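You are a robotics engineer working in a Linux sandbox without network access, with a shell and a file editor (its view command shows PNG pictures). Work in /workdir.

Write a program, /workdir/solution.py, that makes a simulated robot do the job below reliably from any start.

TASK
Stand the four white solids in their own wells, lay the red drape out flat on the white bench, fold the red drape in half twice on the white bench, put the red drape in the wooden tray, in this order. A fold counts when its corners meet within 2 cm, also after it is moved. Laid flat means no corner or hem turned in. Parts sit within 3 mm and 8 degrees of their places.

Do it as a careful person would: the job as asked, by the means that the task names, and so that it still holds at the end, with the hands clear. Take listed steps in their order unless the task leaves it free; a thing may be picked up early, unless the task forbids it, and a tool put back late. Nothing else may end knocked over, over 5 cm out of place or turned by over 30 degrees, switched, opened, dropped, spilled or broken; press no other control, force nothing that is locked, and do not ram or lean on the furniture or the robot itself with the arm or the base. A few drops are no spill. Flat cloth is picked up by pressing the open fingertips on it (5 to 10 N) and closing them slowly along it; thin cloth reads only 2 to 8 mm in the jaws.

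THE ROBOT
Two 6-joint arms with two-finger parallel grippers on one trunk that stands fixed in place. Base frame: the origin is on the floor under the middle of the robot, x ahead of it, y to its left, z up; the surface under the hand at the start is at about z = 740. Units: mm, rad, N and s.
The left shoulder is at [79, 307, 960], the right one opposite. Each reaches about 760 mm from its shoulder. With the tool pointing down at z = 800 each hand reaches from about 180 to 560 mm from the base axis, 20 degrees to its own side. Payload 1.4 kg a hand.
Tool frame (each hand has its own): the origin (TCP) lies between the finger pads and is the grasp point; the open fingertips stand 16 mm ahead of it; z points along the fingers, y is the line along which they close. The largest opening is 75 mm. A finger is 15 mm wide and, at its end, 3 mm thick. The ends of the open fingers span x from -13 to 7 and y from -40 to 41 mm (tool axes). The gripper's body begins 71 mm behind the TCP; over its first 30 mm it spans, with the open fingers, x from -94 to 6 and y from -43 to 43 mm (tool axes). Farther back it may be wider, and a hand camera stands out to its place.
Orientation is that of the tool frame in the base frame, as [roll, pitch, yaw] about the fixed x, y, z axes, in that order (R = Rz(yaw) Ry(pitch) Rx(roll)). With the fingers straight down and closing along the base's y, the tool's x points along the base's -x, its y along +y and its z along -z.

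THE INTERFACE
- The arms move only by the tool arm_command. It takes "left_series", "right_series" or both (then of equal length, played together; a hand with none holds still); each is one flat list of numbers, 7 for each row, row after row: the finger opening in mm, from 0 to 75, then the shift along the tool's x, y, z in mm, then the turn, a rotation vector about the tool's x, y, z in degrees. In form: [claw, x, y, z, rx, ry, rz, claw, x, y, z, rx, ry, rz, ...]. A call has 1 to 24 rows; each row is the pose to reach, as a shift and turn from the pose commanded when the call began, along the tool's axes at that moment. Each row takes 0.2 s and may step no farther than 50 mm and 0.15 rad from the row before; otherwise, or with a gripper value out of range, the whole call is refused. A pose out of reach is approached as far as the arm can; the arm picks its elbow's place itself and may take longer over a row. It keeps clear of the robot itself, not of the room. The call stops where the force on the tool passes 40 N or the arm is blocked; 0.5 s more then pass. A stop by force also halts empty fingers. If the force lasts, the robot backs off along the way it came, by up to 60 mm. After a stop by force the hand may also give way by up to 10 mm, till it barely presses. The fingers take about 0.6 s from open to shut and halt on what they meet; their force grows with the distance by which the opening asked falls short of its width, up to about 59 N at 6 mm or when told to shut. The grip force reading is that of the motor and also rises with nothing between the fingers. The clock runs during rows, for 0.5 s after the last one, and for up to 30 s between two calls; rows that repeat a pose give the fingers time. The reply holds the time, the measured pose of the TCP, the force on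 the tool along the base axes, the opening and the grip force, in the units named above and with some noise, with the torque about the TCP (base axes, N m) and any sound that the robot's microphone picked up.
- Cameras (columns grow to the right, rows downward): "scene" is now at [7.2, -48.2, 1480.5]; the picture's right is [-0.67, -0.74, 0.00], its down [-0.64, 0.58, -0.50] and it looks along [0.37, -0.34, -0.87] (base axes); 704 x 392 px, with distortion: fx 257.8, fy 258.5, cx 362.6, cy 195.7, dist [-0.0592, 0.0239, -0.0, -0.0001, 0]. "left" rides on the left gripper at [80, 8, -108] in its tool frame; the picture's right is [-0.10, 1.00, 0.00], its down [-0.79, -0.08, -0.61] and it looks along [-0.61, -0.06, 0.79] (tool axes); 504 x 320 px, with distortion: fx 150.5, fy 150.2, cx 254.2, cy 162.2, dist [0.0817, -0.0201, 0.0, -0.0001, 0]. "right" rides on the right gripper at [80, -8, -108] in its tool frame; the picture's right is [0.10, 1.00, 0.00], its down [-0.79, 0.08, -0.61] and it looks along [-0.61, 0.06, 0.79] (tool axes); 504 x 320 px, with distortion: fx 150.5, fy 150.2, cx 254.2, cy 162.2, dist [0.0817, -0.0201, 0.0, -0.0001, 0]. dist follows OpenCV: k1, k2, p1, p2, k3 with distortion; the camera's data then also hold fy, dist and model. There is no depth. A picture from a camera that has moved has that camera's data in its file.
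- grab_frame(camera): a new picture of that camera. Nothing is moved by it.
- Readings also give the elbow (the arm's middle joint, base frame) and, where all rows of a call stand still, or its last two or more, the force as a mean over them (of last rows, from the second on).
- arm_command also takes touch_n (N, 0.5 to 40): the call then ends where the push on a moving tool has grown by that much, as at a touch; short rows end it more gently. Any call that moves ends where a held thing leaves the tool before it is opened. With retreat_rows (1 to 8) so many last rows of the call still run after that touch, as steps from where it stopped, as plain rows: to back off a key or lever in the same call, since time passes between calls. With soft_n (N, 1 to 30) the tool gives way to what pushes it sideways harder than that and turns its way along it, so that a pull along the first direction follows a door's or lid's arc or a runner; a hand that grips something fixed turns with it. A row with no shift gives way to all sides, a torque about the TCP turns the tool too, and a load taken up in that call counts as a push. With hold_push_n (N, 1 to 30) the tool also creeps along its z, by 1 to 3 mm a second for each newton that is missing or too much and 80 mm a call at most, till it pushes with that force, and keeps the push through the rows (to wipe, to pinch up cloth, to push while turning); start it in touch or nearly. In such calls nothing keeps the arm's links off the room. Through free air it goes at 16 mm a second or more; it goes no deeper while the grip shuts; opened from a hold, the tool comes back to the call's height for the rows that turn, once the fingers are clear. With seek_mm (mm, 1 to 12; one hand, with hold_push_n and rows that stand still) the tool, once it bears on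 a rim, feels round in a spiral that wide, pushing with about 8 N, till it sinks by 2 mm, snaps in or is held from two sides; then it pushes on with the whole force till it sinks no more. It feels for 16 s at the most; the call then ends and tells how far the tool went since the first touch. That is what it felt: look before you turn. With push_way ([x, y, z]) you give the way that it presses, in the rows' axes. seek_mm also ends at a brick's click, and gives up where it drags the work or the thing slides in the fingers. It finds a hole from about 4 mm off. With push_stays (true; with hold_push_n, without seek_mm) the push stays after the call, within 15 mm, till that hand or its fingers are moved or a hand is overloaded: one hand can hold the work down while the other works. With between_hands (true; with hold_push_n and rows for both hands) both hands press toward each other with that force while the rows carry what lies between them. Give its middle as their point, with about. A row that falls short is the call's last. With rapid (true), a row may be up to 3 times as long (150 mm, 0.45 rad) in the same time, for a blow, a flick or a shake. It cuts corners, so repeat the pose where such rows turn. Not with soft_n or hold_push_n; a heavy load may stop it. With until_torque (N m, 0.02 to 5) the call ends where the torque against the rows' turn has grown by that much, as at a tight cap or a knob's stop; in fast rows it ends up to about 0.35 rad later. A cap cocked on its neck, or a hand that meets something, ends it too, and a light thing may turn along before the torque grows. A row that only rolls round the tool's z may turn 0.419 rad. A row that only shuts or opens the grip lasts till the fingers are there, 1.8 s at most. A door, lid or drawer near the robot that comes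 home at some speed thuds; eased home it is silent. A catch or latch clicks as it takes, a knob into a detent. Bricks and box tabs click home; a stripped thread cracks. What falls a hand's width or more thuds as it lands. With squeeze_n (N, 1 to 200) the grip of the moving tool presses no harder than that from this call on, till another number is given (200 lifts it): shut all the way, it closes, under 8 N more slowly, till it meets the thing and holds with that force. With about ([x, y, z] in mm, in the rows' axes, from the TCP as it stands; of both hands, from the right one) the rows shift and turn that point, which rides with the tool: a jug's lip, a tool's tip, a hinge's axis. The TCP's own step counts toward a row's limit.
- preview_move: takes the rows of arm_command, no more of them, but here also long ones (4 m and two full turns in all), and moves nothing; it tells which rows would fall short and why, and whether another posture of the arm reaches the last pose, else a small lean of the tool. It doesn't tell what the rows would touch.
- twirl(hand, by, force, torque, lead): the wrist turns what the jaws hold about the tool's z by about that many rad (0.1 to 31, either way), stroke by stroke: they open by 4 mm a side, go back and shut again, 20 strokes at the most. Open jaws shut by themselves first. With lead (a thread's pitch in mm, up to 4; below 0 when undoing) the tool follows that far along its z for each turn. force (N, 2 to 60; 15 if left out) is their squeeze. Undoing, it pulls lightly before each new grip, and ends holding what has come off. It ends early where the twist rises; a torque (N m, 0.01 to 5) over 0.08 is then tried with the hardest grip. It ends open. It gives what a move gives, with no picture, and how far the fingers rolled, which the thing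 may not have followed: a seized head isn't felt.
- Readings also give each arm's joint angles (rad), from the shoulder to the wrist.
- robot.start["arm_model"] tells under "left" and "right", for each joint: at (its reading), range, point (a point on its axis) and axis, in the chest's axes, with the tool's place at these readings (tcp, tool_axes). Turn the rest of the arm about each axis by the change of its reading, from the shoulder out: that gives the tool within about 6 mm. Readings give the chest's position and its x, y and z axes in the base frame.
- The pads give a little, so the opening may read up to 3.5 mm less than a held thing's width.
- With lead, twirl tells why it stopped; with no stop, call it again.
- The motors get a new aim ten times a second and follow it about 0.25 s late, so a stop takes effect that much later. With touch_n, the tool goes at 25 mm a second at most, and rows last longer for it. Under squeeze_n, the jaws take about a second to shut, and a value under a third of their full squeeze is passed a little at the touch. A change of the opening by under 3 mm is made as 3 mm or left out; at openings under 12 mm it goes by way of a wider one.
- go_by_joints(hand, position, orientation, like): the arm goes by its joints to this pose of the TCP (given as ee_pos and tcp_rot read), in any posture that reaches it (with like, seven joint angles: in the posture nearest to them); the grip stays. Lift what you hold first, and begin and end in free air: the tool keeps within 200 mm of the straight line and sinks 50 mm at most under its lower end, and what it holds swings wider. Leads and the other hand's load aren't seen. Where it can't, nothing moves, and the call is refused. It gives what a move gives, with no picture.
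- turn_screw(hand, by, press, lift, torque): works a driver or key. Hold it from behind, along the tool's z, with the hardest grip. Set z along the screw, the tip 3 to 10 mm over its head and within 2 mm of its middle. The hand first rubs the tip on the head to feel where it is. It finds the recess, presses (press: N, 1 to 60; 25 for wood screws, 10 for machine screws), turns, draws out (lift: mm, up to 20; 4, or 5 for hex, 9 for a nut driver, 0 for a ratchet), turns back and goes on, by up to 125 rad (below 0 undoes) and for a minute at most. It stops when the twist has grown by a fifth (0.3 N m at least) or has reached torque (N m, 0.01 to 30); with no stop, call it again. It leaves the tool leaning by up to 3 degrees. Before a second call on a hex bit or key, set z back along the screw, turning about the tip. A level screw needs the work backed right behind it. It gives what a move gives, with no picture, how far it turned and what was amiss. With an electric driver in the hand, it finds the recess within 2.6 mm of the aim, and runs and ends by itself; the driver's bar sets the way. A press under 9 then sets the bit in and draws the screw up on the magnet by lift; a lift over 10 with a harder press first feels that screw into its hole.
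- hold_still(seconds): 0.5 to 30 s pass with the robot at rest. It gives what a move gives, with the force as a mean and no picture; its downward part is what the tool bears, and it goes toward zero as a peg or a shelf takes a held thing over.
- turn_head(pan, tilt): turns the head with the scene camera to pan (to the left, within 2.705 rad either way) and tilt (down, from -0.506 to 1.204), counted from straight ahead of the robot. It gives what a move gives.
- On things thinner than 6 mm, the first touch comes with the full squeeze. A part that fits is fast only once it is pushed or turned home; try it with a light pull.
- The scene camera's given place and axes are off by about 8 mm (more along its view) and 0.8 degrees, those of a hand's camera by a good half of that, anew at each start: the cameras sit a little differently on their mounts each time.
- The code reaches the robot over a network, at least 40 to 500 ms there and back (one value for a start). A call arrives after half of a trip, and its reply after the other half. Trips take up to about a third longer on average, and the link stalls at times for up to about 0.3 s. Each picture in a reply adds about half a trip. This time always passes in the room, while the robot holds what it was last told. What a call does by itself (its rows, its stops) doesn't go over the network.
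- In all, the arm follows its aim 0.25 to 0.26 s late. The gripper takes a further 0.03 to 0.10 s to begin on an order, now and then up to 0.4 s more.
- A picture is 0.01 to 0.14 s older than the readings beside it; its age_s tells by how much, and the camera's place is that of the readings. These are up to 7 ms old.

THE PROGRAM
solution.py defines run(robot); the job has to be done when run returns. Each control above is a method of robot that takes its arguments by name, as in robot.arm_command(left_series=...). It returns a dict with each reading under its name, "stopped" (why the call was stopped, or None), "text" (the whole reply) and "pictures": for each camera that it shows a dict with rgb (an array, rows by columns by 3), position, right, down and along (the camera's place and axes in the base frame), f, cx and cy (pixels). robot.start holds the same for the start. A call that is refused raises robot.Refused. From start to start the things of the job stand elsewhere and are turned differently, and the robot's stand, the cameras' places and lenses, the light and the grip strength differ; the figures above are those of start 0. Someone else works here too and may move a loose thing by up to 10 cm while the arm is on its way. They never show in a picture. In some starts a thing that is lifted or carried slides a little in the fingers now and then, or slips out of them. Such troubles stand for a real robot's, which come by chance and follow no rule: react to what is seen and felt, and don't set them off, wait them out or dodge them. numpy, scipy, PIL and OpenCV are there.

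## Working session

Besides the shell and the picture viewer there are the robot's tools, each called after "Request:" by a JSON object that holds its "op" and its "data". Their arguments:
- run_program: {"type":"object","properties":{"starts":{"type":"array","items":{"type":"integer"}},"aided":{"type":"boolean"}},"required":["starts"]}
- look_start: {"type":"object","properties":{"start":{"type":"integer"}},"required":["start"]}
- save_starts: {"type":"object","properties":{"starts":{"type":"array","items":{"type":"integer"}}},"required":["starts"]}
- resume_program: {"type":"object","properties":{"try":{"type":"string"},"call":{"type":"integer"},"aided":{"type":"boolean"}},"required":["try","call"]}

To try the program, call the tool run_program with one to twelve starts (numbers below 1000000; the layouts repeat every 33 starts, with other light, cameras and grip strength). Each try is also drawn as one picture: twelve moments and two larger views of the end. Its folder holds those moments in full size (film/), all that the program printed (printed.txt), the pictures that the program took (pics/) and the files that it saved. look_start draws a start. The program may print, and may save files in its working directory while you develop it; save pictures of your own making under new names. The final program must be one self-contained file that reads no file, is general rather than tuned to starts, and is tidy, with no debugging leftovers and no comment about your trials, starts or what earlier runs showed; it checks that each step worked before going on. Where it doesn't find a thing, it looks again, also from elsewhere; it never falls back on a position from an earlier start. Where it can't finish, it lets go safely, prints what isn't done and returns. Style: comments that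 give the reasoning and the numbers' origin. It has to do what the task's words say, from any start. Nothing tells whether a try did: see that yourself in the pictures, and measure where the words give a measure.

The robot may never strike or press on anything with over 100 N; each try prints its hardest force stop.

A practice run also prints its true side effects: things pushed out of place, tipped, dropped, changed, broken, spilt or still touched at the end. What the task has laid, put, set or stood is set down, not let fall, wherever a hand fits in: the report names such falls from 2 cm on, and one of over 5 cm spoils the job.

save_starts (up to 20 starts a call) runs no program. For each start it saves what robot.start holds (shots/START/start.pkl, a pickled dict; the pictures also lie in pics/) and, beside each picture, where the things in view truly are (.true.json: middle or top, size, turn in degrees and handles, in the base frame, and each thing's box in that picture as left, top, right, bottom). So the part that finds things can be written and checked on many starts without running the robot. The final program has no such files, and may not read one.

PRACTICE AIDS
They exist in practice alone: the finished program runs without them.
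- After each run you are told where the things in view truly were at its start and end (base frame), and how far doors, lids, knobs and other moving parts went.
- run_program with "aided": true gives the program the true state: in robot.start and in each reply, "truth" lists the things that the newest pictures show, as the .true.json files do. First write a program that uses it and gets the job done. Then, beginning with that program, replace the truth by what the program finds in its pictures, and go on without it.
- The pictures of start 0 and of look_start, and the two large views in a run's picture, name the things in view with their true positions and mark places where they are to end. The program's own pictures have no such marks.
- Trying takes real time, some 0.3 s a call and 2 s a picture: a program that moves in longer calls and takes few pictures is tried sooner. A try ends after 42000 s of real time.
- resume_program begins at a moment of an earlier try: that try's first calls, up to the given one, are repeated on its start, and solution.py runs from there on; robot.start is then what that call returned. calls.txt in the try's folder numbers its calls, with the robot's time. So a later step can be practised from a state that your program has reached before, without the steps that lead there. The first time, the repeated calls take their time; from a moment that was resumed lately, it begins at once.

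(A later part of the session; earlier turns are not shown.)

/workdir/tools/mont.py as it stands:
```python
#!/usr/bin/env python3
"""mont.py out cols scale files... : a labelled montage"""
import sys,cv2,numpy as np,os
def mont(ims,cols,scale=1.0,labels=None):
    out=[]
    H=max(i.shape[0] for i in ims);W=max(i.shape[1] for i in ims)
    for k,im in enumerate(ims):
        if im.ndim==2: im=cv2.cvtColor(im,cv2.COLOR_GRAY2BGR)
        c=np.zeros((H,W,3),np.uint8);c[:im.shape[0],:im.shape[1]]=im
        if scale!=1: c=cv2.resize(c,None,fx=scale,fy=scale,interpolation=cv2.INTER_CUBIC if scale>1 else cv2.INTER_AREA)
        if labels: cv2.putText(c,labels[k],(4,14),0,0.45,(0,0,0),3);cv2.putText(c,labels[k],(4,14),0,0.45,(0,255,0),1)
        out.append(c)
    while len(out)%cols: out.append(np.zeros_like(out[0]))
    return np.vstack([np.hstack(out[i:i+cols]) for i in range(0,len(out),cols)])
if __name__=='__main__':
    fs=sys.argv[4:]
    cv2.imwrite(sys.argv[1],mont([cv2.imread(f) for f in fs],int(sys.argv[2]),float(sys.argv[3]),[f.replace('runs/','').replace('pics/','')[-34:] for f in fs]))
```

```bash
cd /workdir && cat src/30_view.py src/35_body.py
```

```text
# ------------------------------------------------------------------ pictures

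BRIGHTER = np.array([1.0, 1.0, 1.0]) / 3
LESS_WARM = np.array([-1.0, 0.0, 1.0])
# The outline of a finger as its own hand's camera sees it, from the root of
# the pad over the tip to the back: tool x, y outward from the pad, tool z.
FINGER = np.array([[-43.9, 0.0, -38.0], [-7.6, 0.0, 16.2], [6.5, 0.0, 16.0],
                   [6.5, 1.8, 16.0], [8.5, 5.6, -14.7], [10.6, 17.8, -50.0]])


def sample(image, uv):
    """Bilinear values of an image at pixel places of any shape."""
    grid = uv.reshape(-1, uv.shape[-2], 2).astype(np.float32)
    values = cv2.remap(image, grid, None, cv2.INTER_LINEAR, borderMode=cv2.BORDER_REPLICATE)
    return values.reshape(uv.shape[:-1] + image.shape[2:])


def disc(radius):
    return cv2.getStructuringElement(cv2.MORPH_ELLIPSE, (2 * int(radius) + 1,) * 2)


def fill_hull(mask, uv):
    cv2.fillConvexPoly(mask, cv2.convexHull(np.round(uv * 16).astype(np.int32)), 1, shift=4)


def given_place(picture):
    axes = np.array([picture["right"], picture["down"], picture["along"]], float).T
    return np.array(picture["position"], float), Rotation.from_matrix(axes).as_matrix()


class Camera:
    """A camera, and how far it sits off the place that is given for it."""

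    def __init__(self, name, start, arm=None):
        self.name, self.arm = name, arm
        self.error = np.zeros(6)  # shift and turn in its own axes
        if arm:
            p, R = given_place(start["pictures"][name])
            self.mount = np.array([80.0, -8.0 * SIDE[name], -108.0]), arm.read[1].T @ R
            # Its pictures' places differ from the arm's readings by a constant.
            self.bias = p - arm.read[0] - arm.read[1] @ self.mount[0]

    def set_error(self, error):
        self.error = error

    def corrected(self, p, R):
        return p + R @ self.error[:3], R @ turn_matrix(self.error[3:])


class View:
    """A picture, balanced so that the bench is white, and where it was taken."""

    def __init__(self, camera, picture):
        self.camera, self.given = camera, given_place(picture)
        self.focal = np.float32([picture["f"], picture.get("fy", picture["f"])])
        self.centre = np.float32([picture["cx"], picture["cy"]])
        self.k1, self.k2 = map(float, picture.get("dist", (0, 0))[:2])
        arm = camera.arm
        if arm:
            R = self.given[1] @ camera.mount[1].T
            p = self.given[0] - camera.bias - R @ camera.mount[0]
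            self.q = inverse(arm.hand, p, R) - GEAR_PLAY * arm.drag
            self.width = arm.width
        self.locate()

        rgb = cv2.GaussianBlur(np.asarray(picture["rgb"], np.float32), (0, 0), 0.6)
        pixels = rgb[::4, ::4].reshape(-1, 3)
        pixels = pixels[pixels.max(1) < 250]  # clipped ones have lost their colour cast
        self.colour = rgb / np.median(pixels[pixels.min(1) >= np.percentile(pixels.min(1), 75)], 0)
        self.grey = self.colour.mean(2)
        r, g, b = np.log(cv2.GaussianBlur(self.colour, (0, 0), 0.7) + 0.04).transpose(2, 0, 1)
        # Log colour ratios: the holder and tray are yellower than floor, door and drape.
        self.wood = (r - b > 0.45) & (g - b > 0.22) & (r - g < 0.6)
        self.red = (r - g > 0.4) & (g - b < 0.2) & ~self.wood
        self.blue = b - r > 0.25
        self.white = (abs(r - b) < 0.25) & (r - g < 0.2) & (self.grey > 0.25)
        self.mask_robot()
        self.evidence = {}

    def locate(self):
        """Place the view by the present calibration."""
        arm = self.camera.arm
        if arm:
            p, R = self.tool = arm.tool(self.q + arm.offset)
            shift, turn = self.camera.corrected(*self.camera.mount)
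            self.p, self.R = p + R @ shift, R @ turn
        else:
            self.p, self.R = self.camera.corrected(*self.given)

    def mask_robot(self):
        """Set self.open: 1 where neither the own hand nor the robot's plate is in the way."""
        hidden = np.zeros(self.grey.shape, np.uint8)
        if self.camera.arm:
            finger = np.vstack([FINGER, [[11, 21, -68], [-70, 0, -68], [-70, 21, -68]]]) + [0, self.width / 2, 0]
            body = np.array(list(itertools.product((-94, 10), (-50, 50), (-58, -100))))
            for part in (finger, finger * [1, -1, 1], body):
                fill_hull(hidden, self.project(self.tool[0] + part @ self.tool[1].T))
        else:
            corners = np.array(list(itertools.product((-1, 1), repeat=3)))
            fill_hull(hidden, self.project(PLATE_CENTRE + corners * PLATE_HALF))
        hidden[[0, -1]] = hidden[:, [0, -1]] = 1
        self.open = 1 - cv2.dilate(hidden, disc(3))

    def stretch(self, x):
        r2 = np.minimum(x[..., :1] ** 2 + x[..., 1:] ** 2, 4.0)
        return 1 + r2 * (self.k1 + self.k2 * r2)

    def pixel(self, local):
        x = local[..., :2] / np.maximum(local[..., 2:], 1)
        return x * self.stretch(x) * self.focal + self.centre

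    def project(self, points):
        return self.pixel((points - self.p) @ self.R)

    def on_plane(self, uv, z):
        x = bent = (np.asarray(uv, float) - self.centre) / self.focal
        for _ in range(12):
            x = bent / self.stretch(x)
        ray = np.concatenate([x, np.ones_like(x[..., :1])], -1) @ self.R.T
        return self.p + ray * (z - self.p[2]) / np.minimum(ray[..., 2:], -1e-3)

    def normals(self, points, along, out):
        """Pixels of edge points, and there the picture's normals on the side of out."""
        uv, ahead, beside = self.project(np.array([points, points + along, points + out]))
        normal = unit((ahead - uv)[:, ::-1] * [1, -1])
        return uv, normal * np.where(((beside - uv) * normal).sum(1) < 0, -1, 1)[:, None]

    def seek_edges(self, uv, normal, contrast, reach):
        """Distance along each normal to the best edge within reach pixels, and its strength.

        contrast is the colour change expected along the normal; None takes any.
        """
        steps = np.arange(-reach - 1, reach + 1.01, 0.5)
        profile = sample(self.colour, uv[:, None] + steps[:, None] * normal[:, None])
        slope = profile[:, 2:] - profile[:, :-2]
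        slope = norm(slope) / 3 ** 0.5 if contrast is None else slope @ contrast
        before, here, after, steps = slope[:, :-2], slope[:, 1:-1], slope[:, 2:], steps[2:-2]
        peaks = np.where((here >= before) & (here >= after), here, 0)
        best = np.arange(len(uv)), np.argmax(peaks * np.exp(-(steps / reach) ** 2), 1)
        lean = (after - before)[best] / np.maximum((2 * here - before - after)[best], 1e-6)
        return steps[best[1]] + 0.25 * np.clip(lean, -1, 1), peaks[best]
# -------------------------------------------------------------- rigid things

def polygon(sides, across):
    """Corners of a regular polygon; a hexagon has two on its x axis, a square none."""
    angles = 2 * np.pi * (np.arange(sides) + (0.5 if sides == 4 else 0.0)) / sides
    return np.array([level(a) for a in angles]) * across / 2 / np.cos(np.pi / sides)


def rim(corners, count):
    """About count points round a level polygon, with its direction and outward normal there."""
    each = int(np.ceil(count / len(corners)))
    sides = np.roll(corners, -1, 0) - corners
    parts = 0.05 + 0.9 * (np.arange(each) + 0.5) / each
    points = (corners[:, None] + parts[:, None] * sides[:, None]).reshape(-1, 3)
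    along = np.repeat(unit(sides), each, 0)
    return np.array([points, along, np.cross(along, UP)])


class Prism:
    """A prism round its own z axis, with its middle at p and turned by R."""

    def __init__(self, name, sides, across, height, top=0.0, detail=24, length=None):
        self.name, self.sides, self.across, self.height = name, sides, across, height
        self.round = sides > 6
        self.p, self.R = (BENCH_Z + top - height / 2) * UP, np.eye(3)
        outline = polygon(sides, across) * [1, (length or across) / across, 1]
        self.corners = np.vstack([outline + s * height / 2 * UP for s in (1, -1)])
        middles, _, self.faces = rim(outline, sides)
        self.depths = norm(middles)
        # Edge points, each with its direction and the normals of the faces that meet there.
        table = [(p + s * height / 2 * UP, along, out, s * UP)
                 for s in (1, -1) for p, along, out in zip(*rim(outline, detail))]
        rims = len(table)
        table += [(corner + t * height * UP, UP, self.faces[i], self.faces[i - 1])
                  for i, corner in enumerate(outline) for t in (-0.36, -0.12, 0.12, 0.36)]
        self.table = np.array(table).transpose(1, 0, 2)
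        self.sharp = (np.arange(len(table)) < rims) | (not self.round)

    def at(self, p, R=None):
        """A copy in another pose."""
        other = copy.copy(self)
        other.p, other.R = np.asarray(p, float), self.R if R is None else R
        return other

    def place(self, points):
        return self.p + points @ self.R.T

    @property
    def yaw(self):
        return heading(self.R[:, 0])

    def edges(self, eye, outline_only=False):
        """Points, directions and outward sides, in own axes, of the edges seen from eye."""
        points, along, one, other = self.table
        sight = (eye - self.p) @ self.R - points
        a, b = (sight * one).sum(1) > 0, (sight * other).sum(1) > 0
        seen = (a != b) | (a & self.sharp & (not outline_only))
        return np.array([points, along, one + other])[:, seen]

    def gap(self, points):
        """About how far points lie outside, below zero inside."""
        local = (points - self.p) @ self.R
        side = (local @ self.faces.T - self.depths).max(-1)
        end = abs(local[..., 2]) - self.height / 2
        return np.where((side > 0) & (end > 0), np.hypot(side, end), np.maximum(side, end))

    def hides(self, eye, points):
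        """Whether this stands between eye and each of the points."""
        sight = points - eye
        nearest = np.clip((sight @ (self.p - eye)) / (sight ** 2).sum(-1), 0, 1)
        parts = np.minimum(nearest + np.linspace(-30, 30, 7)[:, None] / norm(sight), 1)
        return self.gap(eye + parts[..., None] * sight).min(0) < 2


class Ball(Prism):
    def __init__(self, name, across):
        super().__init__(name, 32, across, across)
        self.corners = np.vstack([polygon(12, 0.966 * across * np.cos(a)) + across / 2 * np.sin(a) * UP
                                  for a in np.linspace(-np.pi / 2, np.pi / 2, 7)])

    def edges(self, eye, outline_only=False):
        sight = (eye - self.p) @ self.R
        axis, sine = unit(sight), min(self.across / 2 / norm(sight), 0.9)
        side = unit(np.cross(axis, np.eye(3)[np.argmin(abs(axis))]))
        out = self.faces[:, :2] @ [side, np.cross(axis, side)]
        points = self.across / 2 * (sine * axis + np.sqrt(1 - sine ** 2) * out)
        return np.array([points, np.cross(axis, out), out])

    def gap(self, points):
        return norm(points - self.p) - self.across / 2


# Sizes of the things, as measured. The wells are given by their place in the
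# holder's own axes and their outline; all but the ball's leave 1 mm a side.
CUBE, HEXAGON = Prism("cube", 4, 44.0, 44.0), Prism("six-sided prism", 6, 44.0, 62.0)
CYLINDER, BALL = Prism("cylinder", 24, 48.0, 70.0), Ball("ball", 48.0)
HOLDER = Prism("holder", 4, 149.0, 20.0, top=24.0, detail=64)
TRAY = Prism("tray", 4, 277.0, 24.0, top=28.0, detail=96)
BOARD = Prism("board", 4, 155.0, 8.0, top=8.0)
BENCH = Prism("bench", 4, 680.0, 0.1, detail=160, length=1180.0)  # its x points to the wall
WELLS = {name: (np.array([x, y, HOLDER.height / 2]), polygon(sides, across))
         for name, x, y, sides, across in [
             (CUBE.name, -38, -38, 4, 46.0), (HEXAGON.name, 38, 38, 6, 46.0),
             (CYLINDER.name, -38, 38, 24, 50.0), (BALL.name, 38, -38, 24, 34.0)]}
WELL_RIMS = np.hstack([rim(centre + outline, 24) for centre, outline in WELLS.values()])

# Maps of the bench from above cover this patch of the base frame.
MAP_STEP = 3.0
MAP = np.stack(np.meshgrid(np.arange(-180, 960, MAP_STEP), np.arange(-840, 900, MAP_STEP), [0.0],
                           indexing="ij"), -1)[:, :, 0].astype(np.float32)


def from_above(view, image, z):
    """An image as a map of the plane at height z; zero where that isn't seen."""
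    return sample(np.float32(image) * view.open, view.project(MAP + np.float32(z * UP)))


def find_square(shape, inside, around):
    """Where a square covers the most of one map and the band round it the most of another.

    Gives the shape standing there and the mean of the first map over it.
    """
    best = -np.inf, None, 0.0
    span = np.arange(-0.75 * shape.across - 30, 0.75 * shape.across + 31, MAP_STEP)
    span -= span[len(span) // 2]
    grid = np.stack(np.meshgrid(span, span, indexing="ij"), -1)
    for yaw in np.radians(np.arange(0, 90, 4)):
        beyond = abs(grid @ rz(yaw)[:2, :2]).max(-1) - shape.across / 2
        square = np.float32(beyond < 0)
        cover = cv2.filter2D(inside, -1, square)
        score = cover + cv2.filter2D(around, -1, np.float32(abs(beyond - 13) < 9))
        cell = np.unravel_index(score.argmax(), score.shape)
        if score[cell] > best[0]:
            found = shape.at(at_height(MAP[cell], shape.p[2]), rz(yaw))
            best = score[cell], found, cover[cell] / square.sum()
    return best[1:]


def well_contrast(holder, views):
    """How much darker the views are just inside the wells' rims than outside."""
    points, _, out = WELL_RIMS
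    total = 0.0
    for view in views:
        uv = view.project(holder.place(np.array([points + 2.5 * out, points - 2.5 * out])))
        outside, inside = np.log(sample(view.grey, uv) + 0.02)
        seen = sample(np.float32(view.open & view.wood), uv).min(0)
        total += (np.clip(outside - inside, -0.3, 0.3) * seen).sum()
    return total


def with_wells_turned_right(holder, views):
    """The holder's outline is the same every quarter turn; its wells aren't."""
    turned = [holder.at(holder.p, holder.R @ rz(k * np.pi / 2)) for k in range(4)]
    return max(turned, key=lambda h: well_contrast(h, views))
```

```bash
cd /workdir && cat src/40_calib.py src/45_find_solids.py src/50_cell.py
```

```text
# --------------------------------------------------------------- calibration
# The joints read up to 3 degrees off and the cameras sit off their mounts.
# Both are solved for together from the edges of the holder, the tray and the
# fingers, seen from several sides. The spreads are those of the specification.

ARM_SPREAD = np.array([*np.radians([0.4, 0.6, 0.5, 2.5, 2.0, 2.0]), 4, 3, 6, *np.radians([0.3, 0.6, 0.1])])
HAND_CAMERA_SPREAD = np.array([3.0, 3.0, 5.0, *np.radians([0.4] * 3)])
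SCENE_CAMERA_SPREAD = np.array([5.0, 5.0, 9.0, *np.radians([0.7] * 3)])
PLACE_SPREAD = np.array([30.0, 30.0, 0.3])  # of a thing's x, y and yaw before it is fitted


class Match:
    """Edge points of a thing (of the fingers, for None) paired with edges in a view."""

    def __init__(self, view, thing, edges, contrast, reach, shift=0.0):
        self.view, self.thing = view, thing
        p, R = (thing.p, thing.R) if thing else view.tool
        points, along, out = edges @ R.T
        uv, normal = view.normals(p + points, along, out)
        uv += shift
        distance, strength = view.seek_edges(uv, normal, contrast, reach)
        found = uv + distance[:, None] * normal
        if thing is None:
            good = sample(view.grey, found - 2.5 * normal) < 0.42
        else:
            good = sample(view.open, found) > 0
            if contrast is LESS_WARM:
                good &= sample(np.uint8(view.wood), found - 2.5 * normal) > 0
                good &= sample(np.uint8(view.wood | view.red), found + 3.5 * normal) == 0
            else:
                good &= sample(np.uint8(view.wood), found) > 0
        good &= strength > 0.02
        self.points, self.found, self.normal = edges[0][good], found[good], normal[good]

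    def misses(self):
        """Pixels from each point to its edge."""
        p, R = (self.thing.p, self.thing.R) if self.thing else self.view.tool
        return ((self.view.project(p + self.points @ R.T) - self.found) * self.normal).sum(1)


def finger_edges(width):
    rows = []
    for i, count, out in ((0, 10, -1), (1, 2, -1), (3, 4, 1), (4, 10, 1)):
        side = FINGER[i + 1] - FINGER[i]
        rows += [(FINGER[i] + t * side + [0, width / 2, 0], unit(side), (0, out, 0))
                 for t in (np.arange(count) + 0.7) / (count + 0.4)]
    edges = np.array(rows).transpose(1, 0, 2)
    return np.hstack([edges, edges * [1, -1, 1]])


def wood_matches(view, thing, reach, shift=0.0):
    """Matches of a wooden thing's outline and, once it is nearly in place, of its wells."""
    matches = [Match(view, thing, thing.edges(view.p, True), LESS_WARM, reach, shift)]
    if thing.name == HOLDER.name and reach <= 3:
        matches.append(Match(view, thing, WELL_RIMS, BRIGHTER, reach, shift))
    return matches


def outline_shift(view, thing, span=30):
    """The shift in pixels that lays a wooden thing's outline on the wood in a view."""
    points, along, out = thing.edges(view.p, True) @ thing.R.T
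    uv, normal = view.normals(thing.p + points, along, out)
    shifts = np.mgrid[-span:span + 1:1.5, -span:span + 1:1.5].reshape(2, -1).T
    wood = cv2.GaussianBlur(np.float32(view.wood), (0, 0), 1.5)
    other = cv2.GaussianBlur(np.float32(view.open & ~view.wood & ~view.red), (0, 0), 1.5)
    moved = uv + shifts[:, None]
    score = (sample(wood, moved - 3 * normal) * sample(other, moved + 3 * normal)).mean(1)
    return shifts[np.argmax(score - 0.002 * norm(shifts))]


def adjust(matches, things, cameras, noise):
    """Fit the things' places and the errors of the cameras and their arms to the matches."""
    origins = [(thing.p, thing.R) for thing in things]
    unknowns = [(c, HAND_CAMERA_SPREAD if c.arm else SCENE_CAMERA_SPREAD) for c in cameras]
    unknowns += [(c.arm, ARM_SPREAD) for c in cameras if c.arm]
    cuts = np.cumsum([3 * len(things)] + [len(spread) for _, spread in unknowns])
    views = {match.view for match in matches if match.view.camera in cameras}
    # The points of one match share their errors: together they count as 12 at most.
    weights = np.concatenate([np.full(len(m.points), min(1, (12 / max(len(m.points), 1)) ** 0.5))
                              for m in matches])

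    def residuals(x):
        places, *errors = np.split(x, cuts)
        for (owner, spread), error in zip(unknowns, errors):
            owner.set_error(error * spread)
        for thing, (p, R), (dx, dy, turn) in zip(things, origins, places.reshape(-1, 3) * PLACE_SPREAD):
            thing.p, thing.R = p + [dx, dy, 0], R @ rz(turn)
        for view in views:
            view.locate()
        misses = np.concatenate([match.misses() for match in matches]) / noise
        return np.concatenate([weights * np.sign(misses) * np.sqrt(2 * np.log1p(misses ** 2 / 2)), x])

    start = np.concatenate([np.zeros(cuts[0])] + [owner.error / spread for owner, spread in unknowns])
    residuals(least_squares(residuals, start, ftol=1e-3).x)


def calibrate(views, things):
    """Solve for the errors of all cameras and arms and for the places of the wooden things."""
    cameras = list({view.camera.name: view.camera for view in views}.values())
    hand_views = [view for view in views if view.camera.arm]

    def fingers(reach):
        return [Match(view, None, finger_edges(min(view.width, OPEN)), BRIGHTER, reach)
                for view in hand_views]

    for reach in (16, 8, 4):
        adjust(fingers(reach), [], cameras, reach / 6)
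    near = [(view, thing) for view in views for thing in things
            if not view.camera.arm or norm(thing.p - view.p) < 520]
    for reach in (5, 6, 4, 3, 2, 2):
        matches = fingers(3)
        for view, thing in near:
            shift = outline_shift(view, thing) if reach == 5 and view.camera.arm else 0.0
            matches += wood_matches(view, thing, reach, shift)
        matches = [match for match in matches if len(match.points) >= 15]
        adjust(matches, things, cameras, 6.0 if reach == 5 else reach / 5)
    return matches
# -------------------------------------------------------- finding the solids
# White on a white bench, the solids show only by their shading. A pose is
# therefore judged by how well its edges lie along edges in several views.

LEAN_ON_BOARD = np.radians(15)  # the tilt of a solid with one side of its foot on the board


def edge_evidence(view, blur):
    """Per pixel: an edge's doubled direction and clearness, a colour no solid has, free sight."""
    if blur not in view.evidence:
        image = cv2.GaussianBlur(np.log(view.colour + 0.3), (0, 0), blur)
        gx, gy = (cv2.Sobel(image, -1, i, 1 - i, scale=1 / 8) for i in (1, 0))
        xx, yy, xy = (gx * gx).mean(2), (gy * gy).mean(2), (gx * gy).mean(2)
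        # Weak edges count as much as strong ones, unless they are grain or a strong one's flank.
        scale = 0.5 * (xx + yy + cv2.GaussianBlur(xx + yy, (0, 0), 2 * blur)) + 0.008 ** 2
        layers = (xx - yy) / scale, 2 * xy / scale, ~view.white, view.open
        view.evidence[blur] = np.float32(np.dstack(layers) * view.open[..., None])
    return view.evidence[blur]


def seen_edges(solid, view, others):
    points, along, out = solid.edges(view.p) @ solid.R.T
    points += solid.p
    free = (points - view.p) @ view.R[:, 2] > 20
    for other in others:
        free &= ~other.hides(view.p, points)
    return points[free], *view.normals(points[free], along[free], out[free])


def solid_score(solid, views, others=(), shifts=np.zeros((1, 3)), blur=0.6):
    """How well the solid fits at each shift: about 0 by chance, 1 for clear edges all round."""
    total, count = 0.0, 8.0 * len(views)
    for view in views:
        points, _, normal = seen_edges(solid, view, others)
        if len(points):
            uv = view.pixel(np.float32((points - view.p) @ view.R) + np.float32(shifts @ view.R)[:, None])
            evidence = edge_evidence(view, blur)
            on, within = sample(evidence, uv), sample(evidence, uv - np.float32(2.5 * normal))
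            nx, ny = normal.T
            total = total + on[..., 0] @ (nx * nx - ny * ny) + on[..., 1] @ (2 * nx * ny)
            total = total - 1.5 * within[..., 2].sum(1)
            count = count + on[..., 3].sum(1)
    return total / count * np.ones(len(shifts))


def fit_solid(solid, views, others=(), spread=(15, 15, 4, 0, 0, 0.3), reaches=(4, 3, 3, 2, 2, 2)):
    """The solid drawn onto the nearest edges; spread says how freely it may shift and turn."""
    start, spread, x = solid, np.array(spread, float), np.zeros(6)
    for reach in reaches:
        hessian, gradient = np.eye(6), -x
        for view in views:
            points, uv, normal = seen_edges(solid, view, others)
            if not len(points):
                continue
            distance, strength = view.seek_edges(uv, normal, None, reach)
            weight = sample(view.open, uv) * strength / (strength + 0.03) / (1 + (3 * distance / reach) ** 2)
            pull = ((view.project(points + np.eye(3)[:, None]) - uv) * normal).sum(2).T
            rows = np.hstack([pull, np.cross(points - solid.p, pull)]) * spread
            hessian += rows.T @ (weight[:, None] * rows)
            gradient = gradient + rows.T @ (weight * distance)
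        x = x + np.linalg.solve(hessian, gradient)
        solid = start.at(start.p + x[:3] * spread[:3], turn_matrix(x[3:] * spread[3:]) @ start.R)
    return solid


def resting_turns(shape):
    """The ways that a shape can rest on something level, with the height of its middle."""
    yaws = [0.0] if shape.round else np.radians(np.arange(0, 360 / shape.sides, 15))
    turns = [(rz(yaw), shape.height / 2) for yaw in yaws]
    if shape.height > shape.across:
        turns += [(rz(yaw) @ rx(np.pi / 2), shape.across / 2) for yaw in np.radians(np.arange(0, 180, 15))]
    return turns


def rough_poses(shape, views, centre, radius, count):
    """The best few resting poses on a 5 mm grid round centre."""
    cells = np.mgrid[-40:41:5, -40:41:5, 0:1].reshape(3, -1).T
    n = np.ceil((radius - 40) / 85)
    tiles = [t for t in np.mgrid[-n:n + 1, -n:n + 1, 0:1].reshape(3, -1).T * 85 if norm(t) < radius + 30]
    found = []
    for (R, height), tile in itertools.product(resting_turns(shape), tiles):
        # Half the board's thickness is near enough for both the bench and the board.
        solid = shape.at(at_height(centre + tile, BENCH_Z + BOARD.height / 2 + height), R)
        scores = solid_score(solid, views, shifts=cells, blur=1.2)
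        found += [(scores[i], solid.at(solid.p + cells[i])) for i in np.argsort(-scores)[:3]]
    best = []
    for _, solid in sorted(found, key=lambda pair: -pair[0]):
        if all(norm(solid.p - b.p) > 12 or abs(solid.R[:, 2] @ b.R[:, 2]) < 0.7 for b in best):
            best.append(solid)
            if len(best) == count:
                break
    return best


def fitted_poses(solid, views, others=()):
    """Scored fits that begin at a rough pose, level or leaning any way over the board's edge."""
    fit = fit_solid(solid, views, others)
    fits = [(solid_score(fit, views, others)[0], fit)]
    if solid.R[2, 2] > 0.9 and solid.name != BALL.name:
        for way in np.radians(np.arange(0, 360, 60)):
            R = turn_matrix(LEAN_ON_BOARD * level(way)) @ solid.R
            leaning = solid.at(solid.p + 0.35 * solid.height * (UP - R[:, 2]), R)
            fit = fit_solid(leaning, views, others, (15, 15, 3, 0.2, 0.2, 0.3))
            if abs(np.arccos(fit.R[2, 2]) - LEAN_ON_BOARD) < np.radians(7):
                fits.append((solid_score(fit, views, others)[0] - 0.02, fit))
    return fits


def find_solids(shapes, views, centre, radius, others=()):
    """The best set of poses, one for each shape and none inside another, with their scores."""
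    options = []
    for shape in shapes:
        rough = rough_poses(shape, views, centre, radius, 8)
        options.append([max(fitted_poses(r, views, others), key=lambda pair: pair[0]) for r in rough])

    def merit(choice):
        clashes = sum(norm(a[1].p - b[1].p) < 40 for a, b in itertools.combinations(choice, 2))
        return sum(score for score, _ in choice) - clashes

    return max(itertools.product(*options), key=merit), options
# ------------------------------------------------------------------- survey

def find_bench(views, middle, yaws):
    """The bench's top, searched for round a guess of its middle."""
    cells = np.mgrid[-90:91:5, -210:211:5, 0:1].reshape(3, -1).T
    best = -np.inf, None
    for yaw in yaws:
        bench, shifts = BENCH.at(at_height(middle, BENCH.p[2]), rz(yaw)), cells @ rz(yaw).T
        scores = solid_score(bench, views, shifts=shifts, blur=1.2)
        if scores.max() > best[0]:
            best = scores.max(), bench.at(bench.p + shifts[scores.argmax()])
    return fit_solid(best[1], views, spread=(15, 15, 0, 0, 0, 0.05), reaches=(2, 2))


def find_furnishing(view):
    """The holder, the tray and the board in a scene view; None for what it doesn't show."""
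    wood, bare = (from_above(view, m, HOLDER.p[2]) for m in (view.wood, view.white & (view.grey > 0.45)))
    holder, holder_seen = find_square(HOLDER, wood - bare, bare - 2 * wood)
    wood[holder.gap(MAP + holder.p * UP) < 30] = 0
    tray, tray_seen = find_square(TRAY, wood - bare / 2, -wood)
    blue = from_above(view, view.blue, BOARD.p[2])
    board, board_seen = find_square(BOARD, blue, -blue)
    # The robot may hide most of the tray, and the solids half of the board.
    return (holder if holder_seen > 0.5 else None, tray if tray_seen > 0.04 else None,
            board if board_seen > 0.15 else None)


def spread_out(arm, poses, count):
    """So many of the poses, as unlike in their joint angles as can be, in a short order."""
    joints = np.array([arm.joints(*pose) for pose in poses]).reshape(-1, 6)
    weighted = joints * [1.5, 1, 1, 1, 1, 0.7]
    chosen = [0][:len(poses)]
    while len(chosen) < min(count, len(poses)):
        chosen.append(norm(weighted[:, None] - weighted[chosen]).min(1).argmax())
    return [poses[i] for i in sorted(chosen, key=lambda i: joints[i, 5], reverse=arm.aim[5] > 0)]


class Cell(Rig):
    """The robot with its cameras, and what it knows of the bench."""

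    def __init__(self, robot):
        super().__init__(robot)
        self.cameras = {arm: Camera(arm.hand, robot.start, arm) for arm in self.arms}
        self.cameras[None] = Camera("scene", robot.start)
        self.holder = self.tray = self.board = self.bench = None
        self.chance = np.random.default_rng(0)

    def look(self, arm=None):
        """A view from an arm's hand, or from the head."""
        camera = self.cameras[arm]
        return View(camera, self.robot.grab_frame(camera=camera.name)["pictures"][camera.name])

    def wall_gap(self, centres, radii):
        """Clearance of balls from the bench's back edge, where the wall is."""
        return (self.bench.across / 2 - (centres - self.bench.p) @ self.bench.R[:, 0] - radii).min()

    def viewpoints(self, arm, target, nearest, count):
        """Poses in free air that show target above the fingertips, from as near as the arm gets."""
        azimuth, poses = heading(target - arm.shoulder), []
        for distance in np.linspace(nearest, 480, 1500):
            lean, slant, roll, aside, more = self.chance.uniform(
                [-0.15, -0.45, -1.5, -0.2, 0], [0.75, 0.45, 1.5, 0.2, 70])
            R = rz(azimuth) @ ry(-lean) @ rx(slant) @ tool_turn(roll)
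            p = target - R @ ((distance + more) * unit([-0.29, aside, 1]) + self.cameras[arm].mount[0])
            centres, radii = p + OPEN_HAND[:, :3] @ R.T, OPEN_HAND[:, 3]
            if ((centres[:, 2] - radii).min() > CLEAR_Z and self.wall_gap(centres, radii) > 90
                    and arm.leeway(p, R) > 0.1):
                poses.append((p, R))
                if len(poses) == 5 * count:
                    break
        return spread_out(arm, poses, count)

    def inspect(self, arm, target, nearest, count):
        """Views of target from several sides."""
        views = []
        for pose in self.viewpoints(arm, target, nearest, count):
            self.travel(arm, *pose, rest=3)
            views.append(self.look(arm))
        return views

    def overview(self):
        """Scene views, with the head turned if need be, till holder, tray and board are found."""
        pan, tilt = self.robot.start["head pan, tilt"]
        views, things = [], [None] * 3
        for turn in (0.0, 0.45, -0.45):
            if turn:
                self.note(self.robot.turn_head(pan=pan + turn, tilt=tilt))
            views.append(self.look())
            things = [old or new for old, new in zip(things, find_furnishing(views[-1]))]
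            if all(things):
                self.holder, self.tray, self.board = things
                return views
        raise Failed("the holder, the tray and the parts board are not all to be seen")

    def survey(self):
        """Find the furnishing and calibrate the cameras and arms on it."""
        self.park(self.arms)
        views = self.overview()
        self.holder = with_wells_turned_right(self.holder, views)
        # The board and the tray stand toward the bench's two ends, along its front.
        back = heading(self.board.p - self.tray.p) - np.pi / 2
        self.bench = find_bench(views, (self.board.p + self.tray.p) / 2 + 190 * level(back),
                                back + np.radians(np.arange(-22, 22)))
        for arm in (self.right, self.left):
            targets = sorted([(self.holder.p, 230), (self.tray.p, 340)],
                             key=lambda target: norm(target[0] - arm.shoulder))
            for target, count in zip(targets, (5, 4)):
                views += self.inspect(arm, *target, count)
            if arm is self.right:
                self.park([arm])
        self.matches = calibrate(views, [self.holder, self.tray])
        self.bench = find_bench(views, self.bench.p, self.bench.yaw + np.radians([-1, 0, 1]))
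        return views
```

```bash
cd /workdir && cat old/x_touch.py && cat old/x_cloth1.py && cat src/x_run.py && cat tools/lib.py
```

```text
def main(robot):
    print(os.getcwd(), os.listdir("."), os.path.exists("/workdir/runs"), os.cpu_count())
    c = Cell(robot); V = c.survey(); T = robot.truth
    print("survey t", c.reply["t"], "real %.0f" % (time.time() - T0), len(V))
    for b, n in ((c.holder, "wooden holder"), (c.tray, "wooden tray")):
        print(n, b.p - T[n]["centre"], np.degrees(wrap(b.yaw - np.radians(T[n]["yaw"]))).round(1))
    print("bench", c.bench.p @ c.bench.R, np.degrees(c.bench.yaw).round(1), np.percentile([np.median(abs(m.misses())) for m in c.matches if m.thing], [50, 90, 100]) * 10)
    for a in c.arms: print(a.hand, a.error * np.r_[[57.3] * 6, 1, 1, 1, 57, 57, 57])
    W = c.inspect(c.left, at_height(c.board.p, 775), 260, 4); c.park([c.left]); S = c.look()
    best, opts = find_solids([CUBE, HEXAGON, CYLINDER, BALL], W + [S], c.board.p, 190)
    for (sc, b), o in zip(best, opts):
        t = T["white " + b.name]; print(b.name, "%.2f/%.2f" % (sc, max([0] + [x for x, y in o if norm(y.p - b.p) > 25])), b.p - t["centre"], np.degrees(np.arccos(b.R[2, 2])).round(), t["tilt"])
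    for v in V + W + [S]: v.evidence = {}
    busy = from_above(S, ~S.white, 745) + (from_above(S, S.open, 745) < .5) + (c.bench.gap(MAP + 740 * UP) > 1)
    room = cv2.distanceTransform(np.uint8(busy < .5), cv2.DIST_L2, 3) * 3
    for _, b in best: room[norm(MAP + b.p * UP - b.p) < 130] = 0
    for arm in c.arms:
        r = norm(MAP + 960 * UP - arm.shoulder); P = MAP[(room > 50) & (r < 560) & (r > 220) & (MAP[..., 0] > 260)]
        if not len(P): continue
        ch = [0]
        for _ in range(4): ch.append(norm(P[:, None] - P[ch]).min(1).argmax())
        for xy in P[ch]:
            az = heading(xy - arm.shoulder); tip = at_height(xy, 740)
            lean = next(l for l in np.arange(0, 1, .1) if arm.leeway(tip - tool_turn(az, l) @ [6.5, 0, 16], tool_turn(az, l)) > .08 or l > .8); R = tool_turn(az, lean)
            p = tip - R @ [6.5, 0, 16]
            if c.wall_gap(p[None], 0) < 90: continue
            c.travel(arm, p + 120 * UP, R, claw=0, rest=0); c.move(arm, p + 25 * UP, rest=0); c.move(arm, p, step=5, rest=0); c.stay([arm], 4, push=-5 * UP)
            print(arm.hand, xy[:2], "lean %.1f" % lean, arm.pose[0] + arm.pose[1] @ [6.5, 0, 16] - tip, arm.force)
            c.move(arm, p + 120 * UP, rest=0)
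        c.park([arm])
import time
def truth(r): return {t["name"]: t for t in r["truth"]}
def snap(rig, tag, cams=("scene",)):
    for c in cams: r = rig.robot.grab_frame(camera=c)
    d = truth(r).get("red drape")
    print(tag, "t", rig.reply["t"], "real %.0f" % (time.time() - T0), d and (d["own_corners"], d["lies_open"], d["top_z"]), [(a.pose[0].round().tolist(), a.width) for a in rig.arms])
    return d and np.array(d["own_corners"])
def best_turn(arm, p, yaws, leans=np.arange(0, 0.8, 0.1)):
    c = [(min(arm.leeway(p, tool_turn(y, l)), arm.leeway(p + 60 * UP, tool_turn(y, l)), 0.2) - 0.2 * abs(l), y, l) for y in yaws for l in leans]
    s, y, l = max(c); print("turn", s, y, l)
    return tool_turn(y, l)
def pinch(rig, arm, xy, R, claw=36):
    tip = at_height(xy, BENCH_Z + 1) - R[:, 2] * TIP
    rig.move(arm, at_height(tip, 900), R, claw=claw, rest=0)
    rig.move(arm, tip + 25 * UP, R, rest=0)
    rig.move(arm, tip - 1 * UP, R, step=5)
    print(" before", (arm.pose[0] - tip).round(1), arm.force)
    rig.stay([arm], 3, push=-4 * UP)
    print(" pressed", (arm.pose[0] - tip).round(1), np.degrees(arm.q - arm.aim).round(1), arm.force)
    rig.robot.grab_frame(camera=arm.hand)
    rig.stay([arm], 12, push=-4 * UP, claw=0)
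    print(" shut", (arm.pose[0] - tip).round(1), arm.width, arm.force)
    rig.robot.grab_frame(camera=arm.hand)
    rig.move(arm, tip + 40 * UP, step=10)
    rig.robot.grab_frame(camera=arm.hand)
def both(rig, pl, pr, Rl=None, Rr=None, step=30, **kw):
    a = rig.left.line(np.array(pl, float), Rl, step); b = rig.right.line(np.array(pr, float), Rr, step)
    print("  leeway %.2f %.2f" % (min(map(leeway, a)), min(map(leeway, b))))
    return rig.play({rig.left: a, rig.right: b}, **kw)
T0 = time.time()

_log = open("log.txt", "w")
def print(*a):
    _log.write(" ".join(map(str, a)).replace(".0,", ",").replace(".0]", "]") + "\n"); _log.flush()
def begin(robot):
    rig = Rig(robot)
    for a in rig.arms:
        a.claw = 0.0 if a.width < 15 else min(a.width, OPEN)
        rig.resync(a)
    return rig, rig.left, rig.right
def main(robot):
    c = Cell(robot); c.park(c.arms); a = c.left; rng = np.random.default_rng(int(os.getcwd().split("start")[-1])); out = []
    c.travel(a, np.array([330., 200, 930]), tool_turn(-.3)); c.resync(a); p0, R0 = a.told
    while len(out) < 350:
        kind = len(out) % 2
        p = rng.uniform([130, -300, 760], [330, 620, 1000]) if kind else rng.uniform([250, -300, 760], [750, 700, 1150])
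        az = heading(p - a.shoulder); R = rz(az) @ ry(-rng.uniform(-.2, 1.3)) @ rx(rng.uniform(-.5, .5)) @ tool_turn(rng.uniform(-2.2, 2.2))
        if not -.08 < a.leeway(p, R) < (.35 if kind else .08) or (kind and leeway(a.joints(p, R)) < .1): continue
        try: r = robot.preview_move(left_series=[75., *map(float, R0.T @ (p - p0)), *map(float, np.degrees(turn_vector(R0.T @ R)))])
        except robot.Refused as e: print(e); continue
        out.append((p, R, r["text"]))
    pickle.dump((p0, R0, out), open("prev.pkl", "wb"))
"""Loads the src modules for offline work."""
import glob,pickle,sys,json,time
sys.path.insert(0,'/workdir/tools')
from mont import mont
for _f in sorted(glob.glob('/workdir/src/[0-9]*.py')): exec(compile(open(_f).read(),_f,'exec'))
np.set_printoptions(precision=2,suppress=True,linewidth=170)
def bgr(v,scale=1):
    im=(np.clip(v.colour[...,::-1]*215,0,255)).astype(np.uint8)
    return cv2.resize(im,None,fx=scale,fy=scale,interpolation=cv2.INTER_CUBIC) if scale!=1 else im.copy()
def dots(im,uv,scale=1,col=(0,255,0),r=1):
    for u in np.asarray(uv).reshape(-1,2):
        if abs(u).max()<5000: cv2.circle(im,tuple(int(round(16*((x+.5)*scale-.5))) for x in u),int(16*r),col,-1,cv2.LINE_AA,4)
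    return im
def load_survey(f):
    st,out=pickle.load(open(f,'rb'))
    arms={h:Arm(h,st) for h in SIDE};cams={h:Camera(h,st,arms.get(h)) for h in ('scene','left','right')}
    V=[];T={t['name']:t for t in st['truth']}
    for o in out:
        if o['cam'] in arms: arms[o['cam']].drag=o['drag'];arms[o['cam']].width=75
        V.append(View(cams[o['cam']],o['pic']));T.update(o['truth'])
    return V,T,arms,cams
```

```bash
cd /workdir && ls runs | tail -20; grep -h "out of reach" runs/01[5-8]*/texts.txt | cut -c1-900 | head -12; grep -h "'stopped': '" runs/*/texts.txt | cut -c1-700 | head
```

```text
012_start9
013_start0
013_start1
013_start11
013_start17
013_start18
013_start2
013_start27
013_start32
013_start9
014_start22
014_start38
014_start64
014_start9
015_start21
015_start3
015_start4
016_start21
017_start4
018_start21
```

```bash
cd /workdir && ls runs/015_start4 runs/016_start21 runs/017_start4; cat runs/016_start21/log.txt | cut -c1-900 | head -20; cat runs/017_start4/log.txt | cut -c1-1200 | head; head -c 1800 runs/018_start21/texts.txt
```

```text
runs/015_start4:
calls.txt
film
film.png
log.txt
pics
printed.txt
solution.py

runs/016_start21:
calls.txt
film
film.png
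log.txt
pics
printed.txt
solution.py
texts.txt

runs/017_start4:
calls.txt
film
film.png
log.txt
printed.txt
solution.py
texts.txt
(261, 642) 3 0.29 [-59.6  39.9  68.9  71.2  90.    0. ] [-4.6 -4.3  4.6] {'stopped': None, 't': 9.7, 'head pan, tilt': [0.042, 1.152], 'pictures': {}} t: 9.7
 , tilt: [0.042, 1.152]
(561, 51) 5 -0.09 [26.4 69.9 13.8 73.5 90.  -0. ] [-2.9 -4.5 10.2] {'stopped': None, 't': 15.6, 'head pan, tilt': [0.042, 1.152], 'pictures': {}} t: 15.6
 , tilt: [0.042, 1.152]
(540, 300) 7 -0.33 [-0.  70.3 13.8 95.9 90.  -0. ] [ 0.7 -0.5  1.3] {'stopped': None, 't': 19.1, 'head pan, tilt': [0.042, 1.152], 'pictures': {}} t: 19.1
 , tilt: [0.042, 1.152]
(261, -84) 9 0.15 [62.4 51.2 49.3 79.6 90.  -0. ] [ -0.7   3.  -10.6] {'stopped': None, 't': 24.2, 'head pan, tilt': [0.042, 1.152], 'pictures': {}} t: 24.2
 , tilt: [0.042, 1.152]
(261, -222) 11 -0.09 [68.9 69.8 13.8 73.5 90.   0. ] [-2.8  3.7  3.4] {'stopped': None, 't': 27.1, 'head pan, tilt': [0.042, 1.152], 'pictures': {}} t: 27.1
 , tilt: [0.042, 1.152]
real 16
{'stopped': None, 'text': "t: 128.3\nleft_ee_pos: [213.2, -86.6, 834.7]\nleft_tcp_rot: [-2.241, 0.365, 2.58]\nleft_contact_force: [0.9, 0.7, 2.8]\nleft_wrist_torque: [0.05, 0.05, -0.12]\nleft_width: 0.0\nleft_gripper_force: 41.4\nleft_joint angles: [0.888, 0.492, 0, 2.159, -0.182, 0.834, 0.417]\nleft_elbow: [151, 188, 1193]\nleft hand out of reach, approached as far as the arm can: row 1 (row 1: the arm would meet the robot's body; short by 5.0 mm and 0.0 rad)\nright_ee_pos: [-36.2, -479.5, 980.6]\nright_tcp_rot: [3.138, -0.012, 1.072]\nright_contact_force: [0.5, -1.8, 0.7]\nright_wrist_torque: [-0.01, 0.05, 0.04]\nright_width: 75.0\nright_gripper_force: 0.1\nright_joint angles: [-2.066, -0.082, 0, 1.904, 1.332, 1.567, 0.003]\nright_elbow: [61.1, -298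, 1223]\nleft joints allow a turn about the tool's z of: [2.094, -1.571]\nchest position: [-0.1, -0.1, 959.8]\nchest axes: [[1, 0, 0], [0, 1, 0], [0, 0, 1]]\nhead pan, tilt: [-0.688, 1.201]"}
real 75
1 arm_command {'stopped': None, 'text': "t: 5.5\nleft_ee_pos: [-39.3, 484.7, 979.3]\nleft_tcp_rot: [-3.141, -0.007, -1.085]\nleft_contact_force: [-1.0, 4.2, 1.7]\nleft_wrist_torque: [0.03, 0.09, -0.08]\nleft_width: 75.0\nleft_gripper_force: 0.0\nleft_joint angles: [-2.061, -0.065, 0.0, 1.89, 1.321, 1.571, -0.005]\nleft_elbow: [59.1, 303.1, 1223.1]\nright_ee_pos: [-39.3, -483.0, 979.2]\nright_tcp_rot: [3.14, 0.0, 1.074]\nright_contact_force: [-1.0, -4.0, 2.4]\nright_wrist_torque: [0.07, 0.04, -0.05]\nright_width: 75.0\nright_gripper_force: 0.0\nright_joint angles: [-2.068, -0.077, 0.0, 1.902, 1.316, 1.569, -0.002]\nright_elbow: [59.9, -299.9, 1222.9]\nleft joints allow a turn about the tool's z of: [2.094, -2.094]\nright joints allow a turn about the tool's z of: [2.269, -2.094]\nchest position: [-0.1, -0.0, 960.1]\nchest axes: [[1.0, 0.0, 0.0], [0.0, 1.0, 0.0], [0.0, 0.0, 1.0]]\nhead pan, tilt: [0.042, 1.152]"}
2 arm_command {'stopped': None, 'text': "t: 6.4\nleft_ee_pos: [-39.2, 483.9, 979.9]\nleft_tcp_rot: [-3.142, -0.003, -1.079]\nleft_contact_force: [-1.1, 4.5, 2.9]\nleft_mean force: [-1.5, 4.52, 2.12]\nleft_wrist_torque: [0.06, 0.02, -0.05]\nleft_width: 75.0\nleft_gripper_force: 0.0\nleft_joint angles: [-2.065, -0.07, 0.0, 1.894, 1.321, 1.571, -0.003]\nleft_elbow: [59.1, 301.0, 1223.0]\nright_ee_pos: [-39.5, -482.8, 979.2]\nright_tcp_rot: [3.14, 0.0, 1.075]\nright_contact_force: [-1.3, -4.0, 2.4]\nright_mean force: [-1.45, -4.03, 2.18]\nright_wrist_torque: [0.08, 0.01, -0.03]\nright_width: 75.0\nright_gripper_force: 0.0\nright_joint angles: [-2.07, -0.077, 0.0, 1.902, 1.316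, 1.569, -0.003]\nright_elbow: [59.9, -299.9, 1222.9]\nleft joints allow a turn about the tool's z of: [2.094, -2.094]\nright joints allow a turn about the tool's z of: [2.269, -2.094]\nchest pos
```

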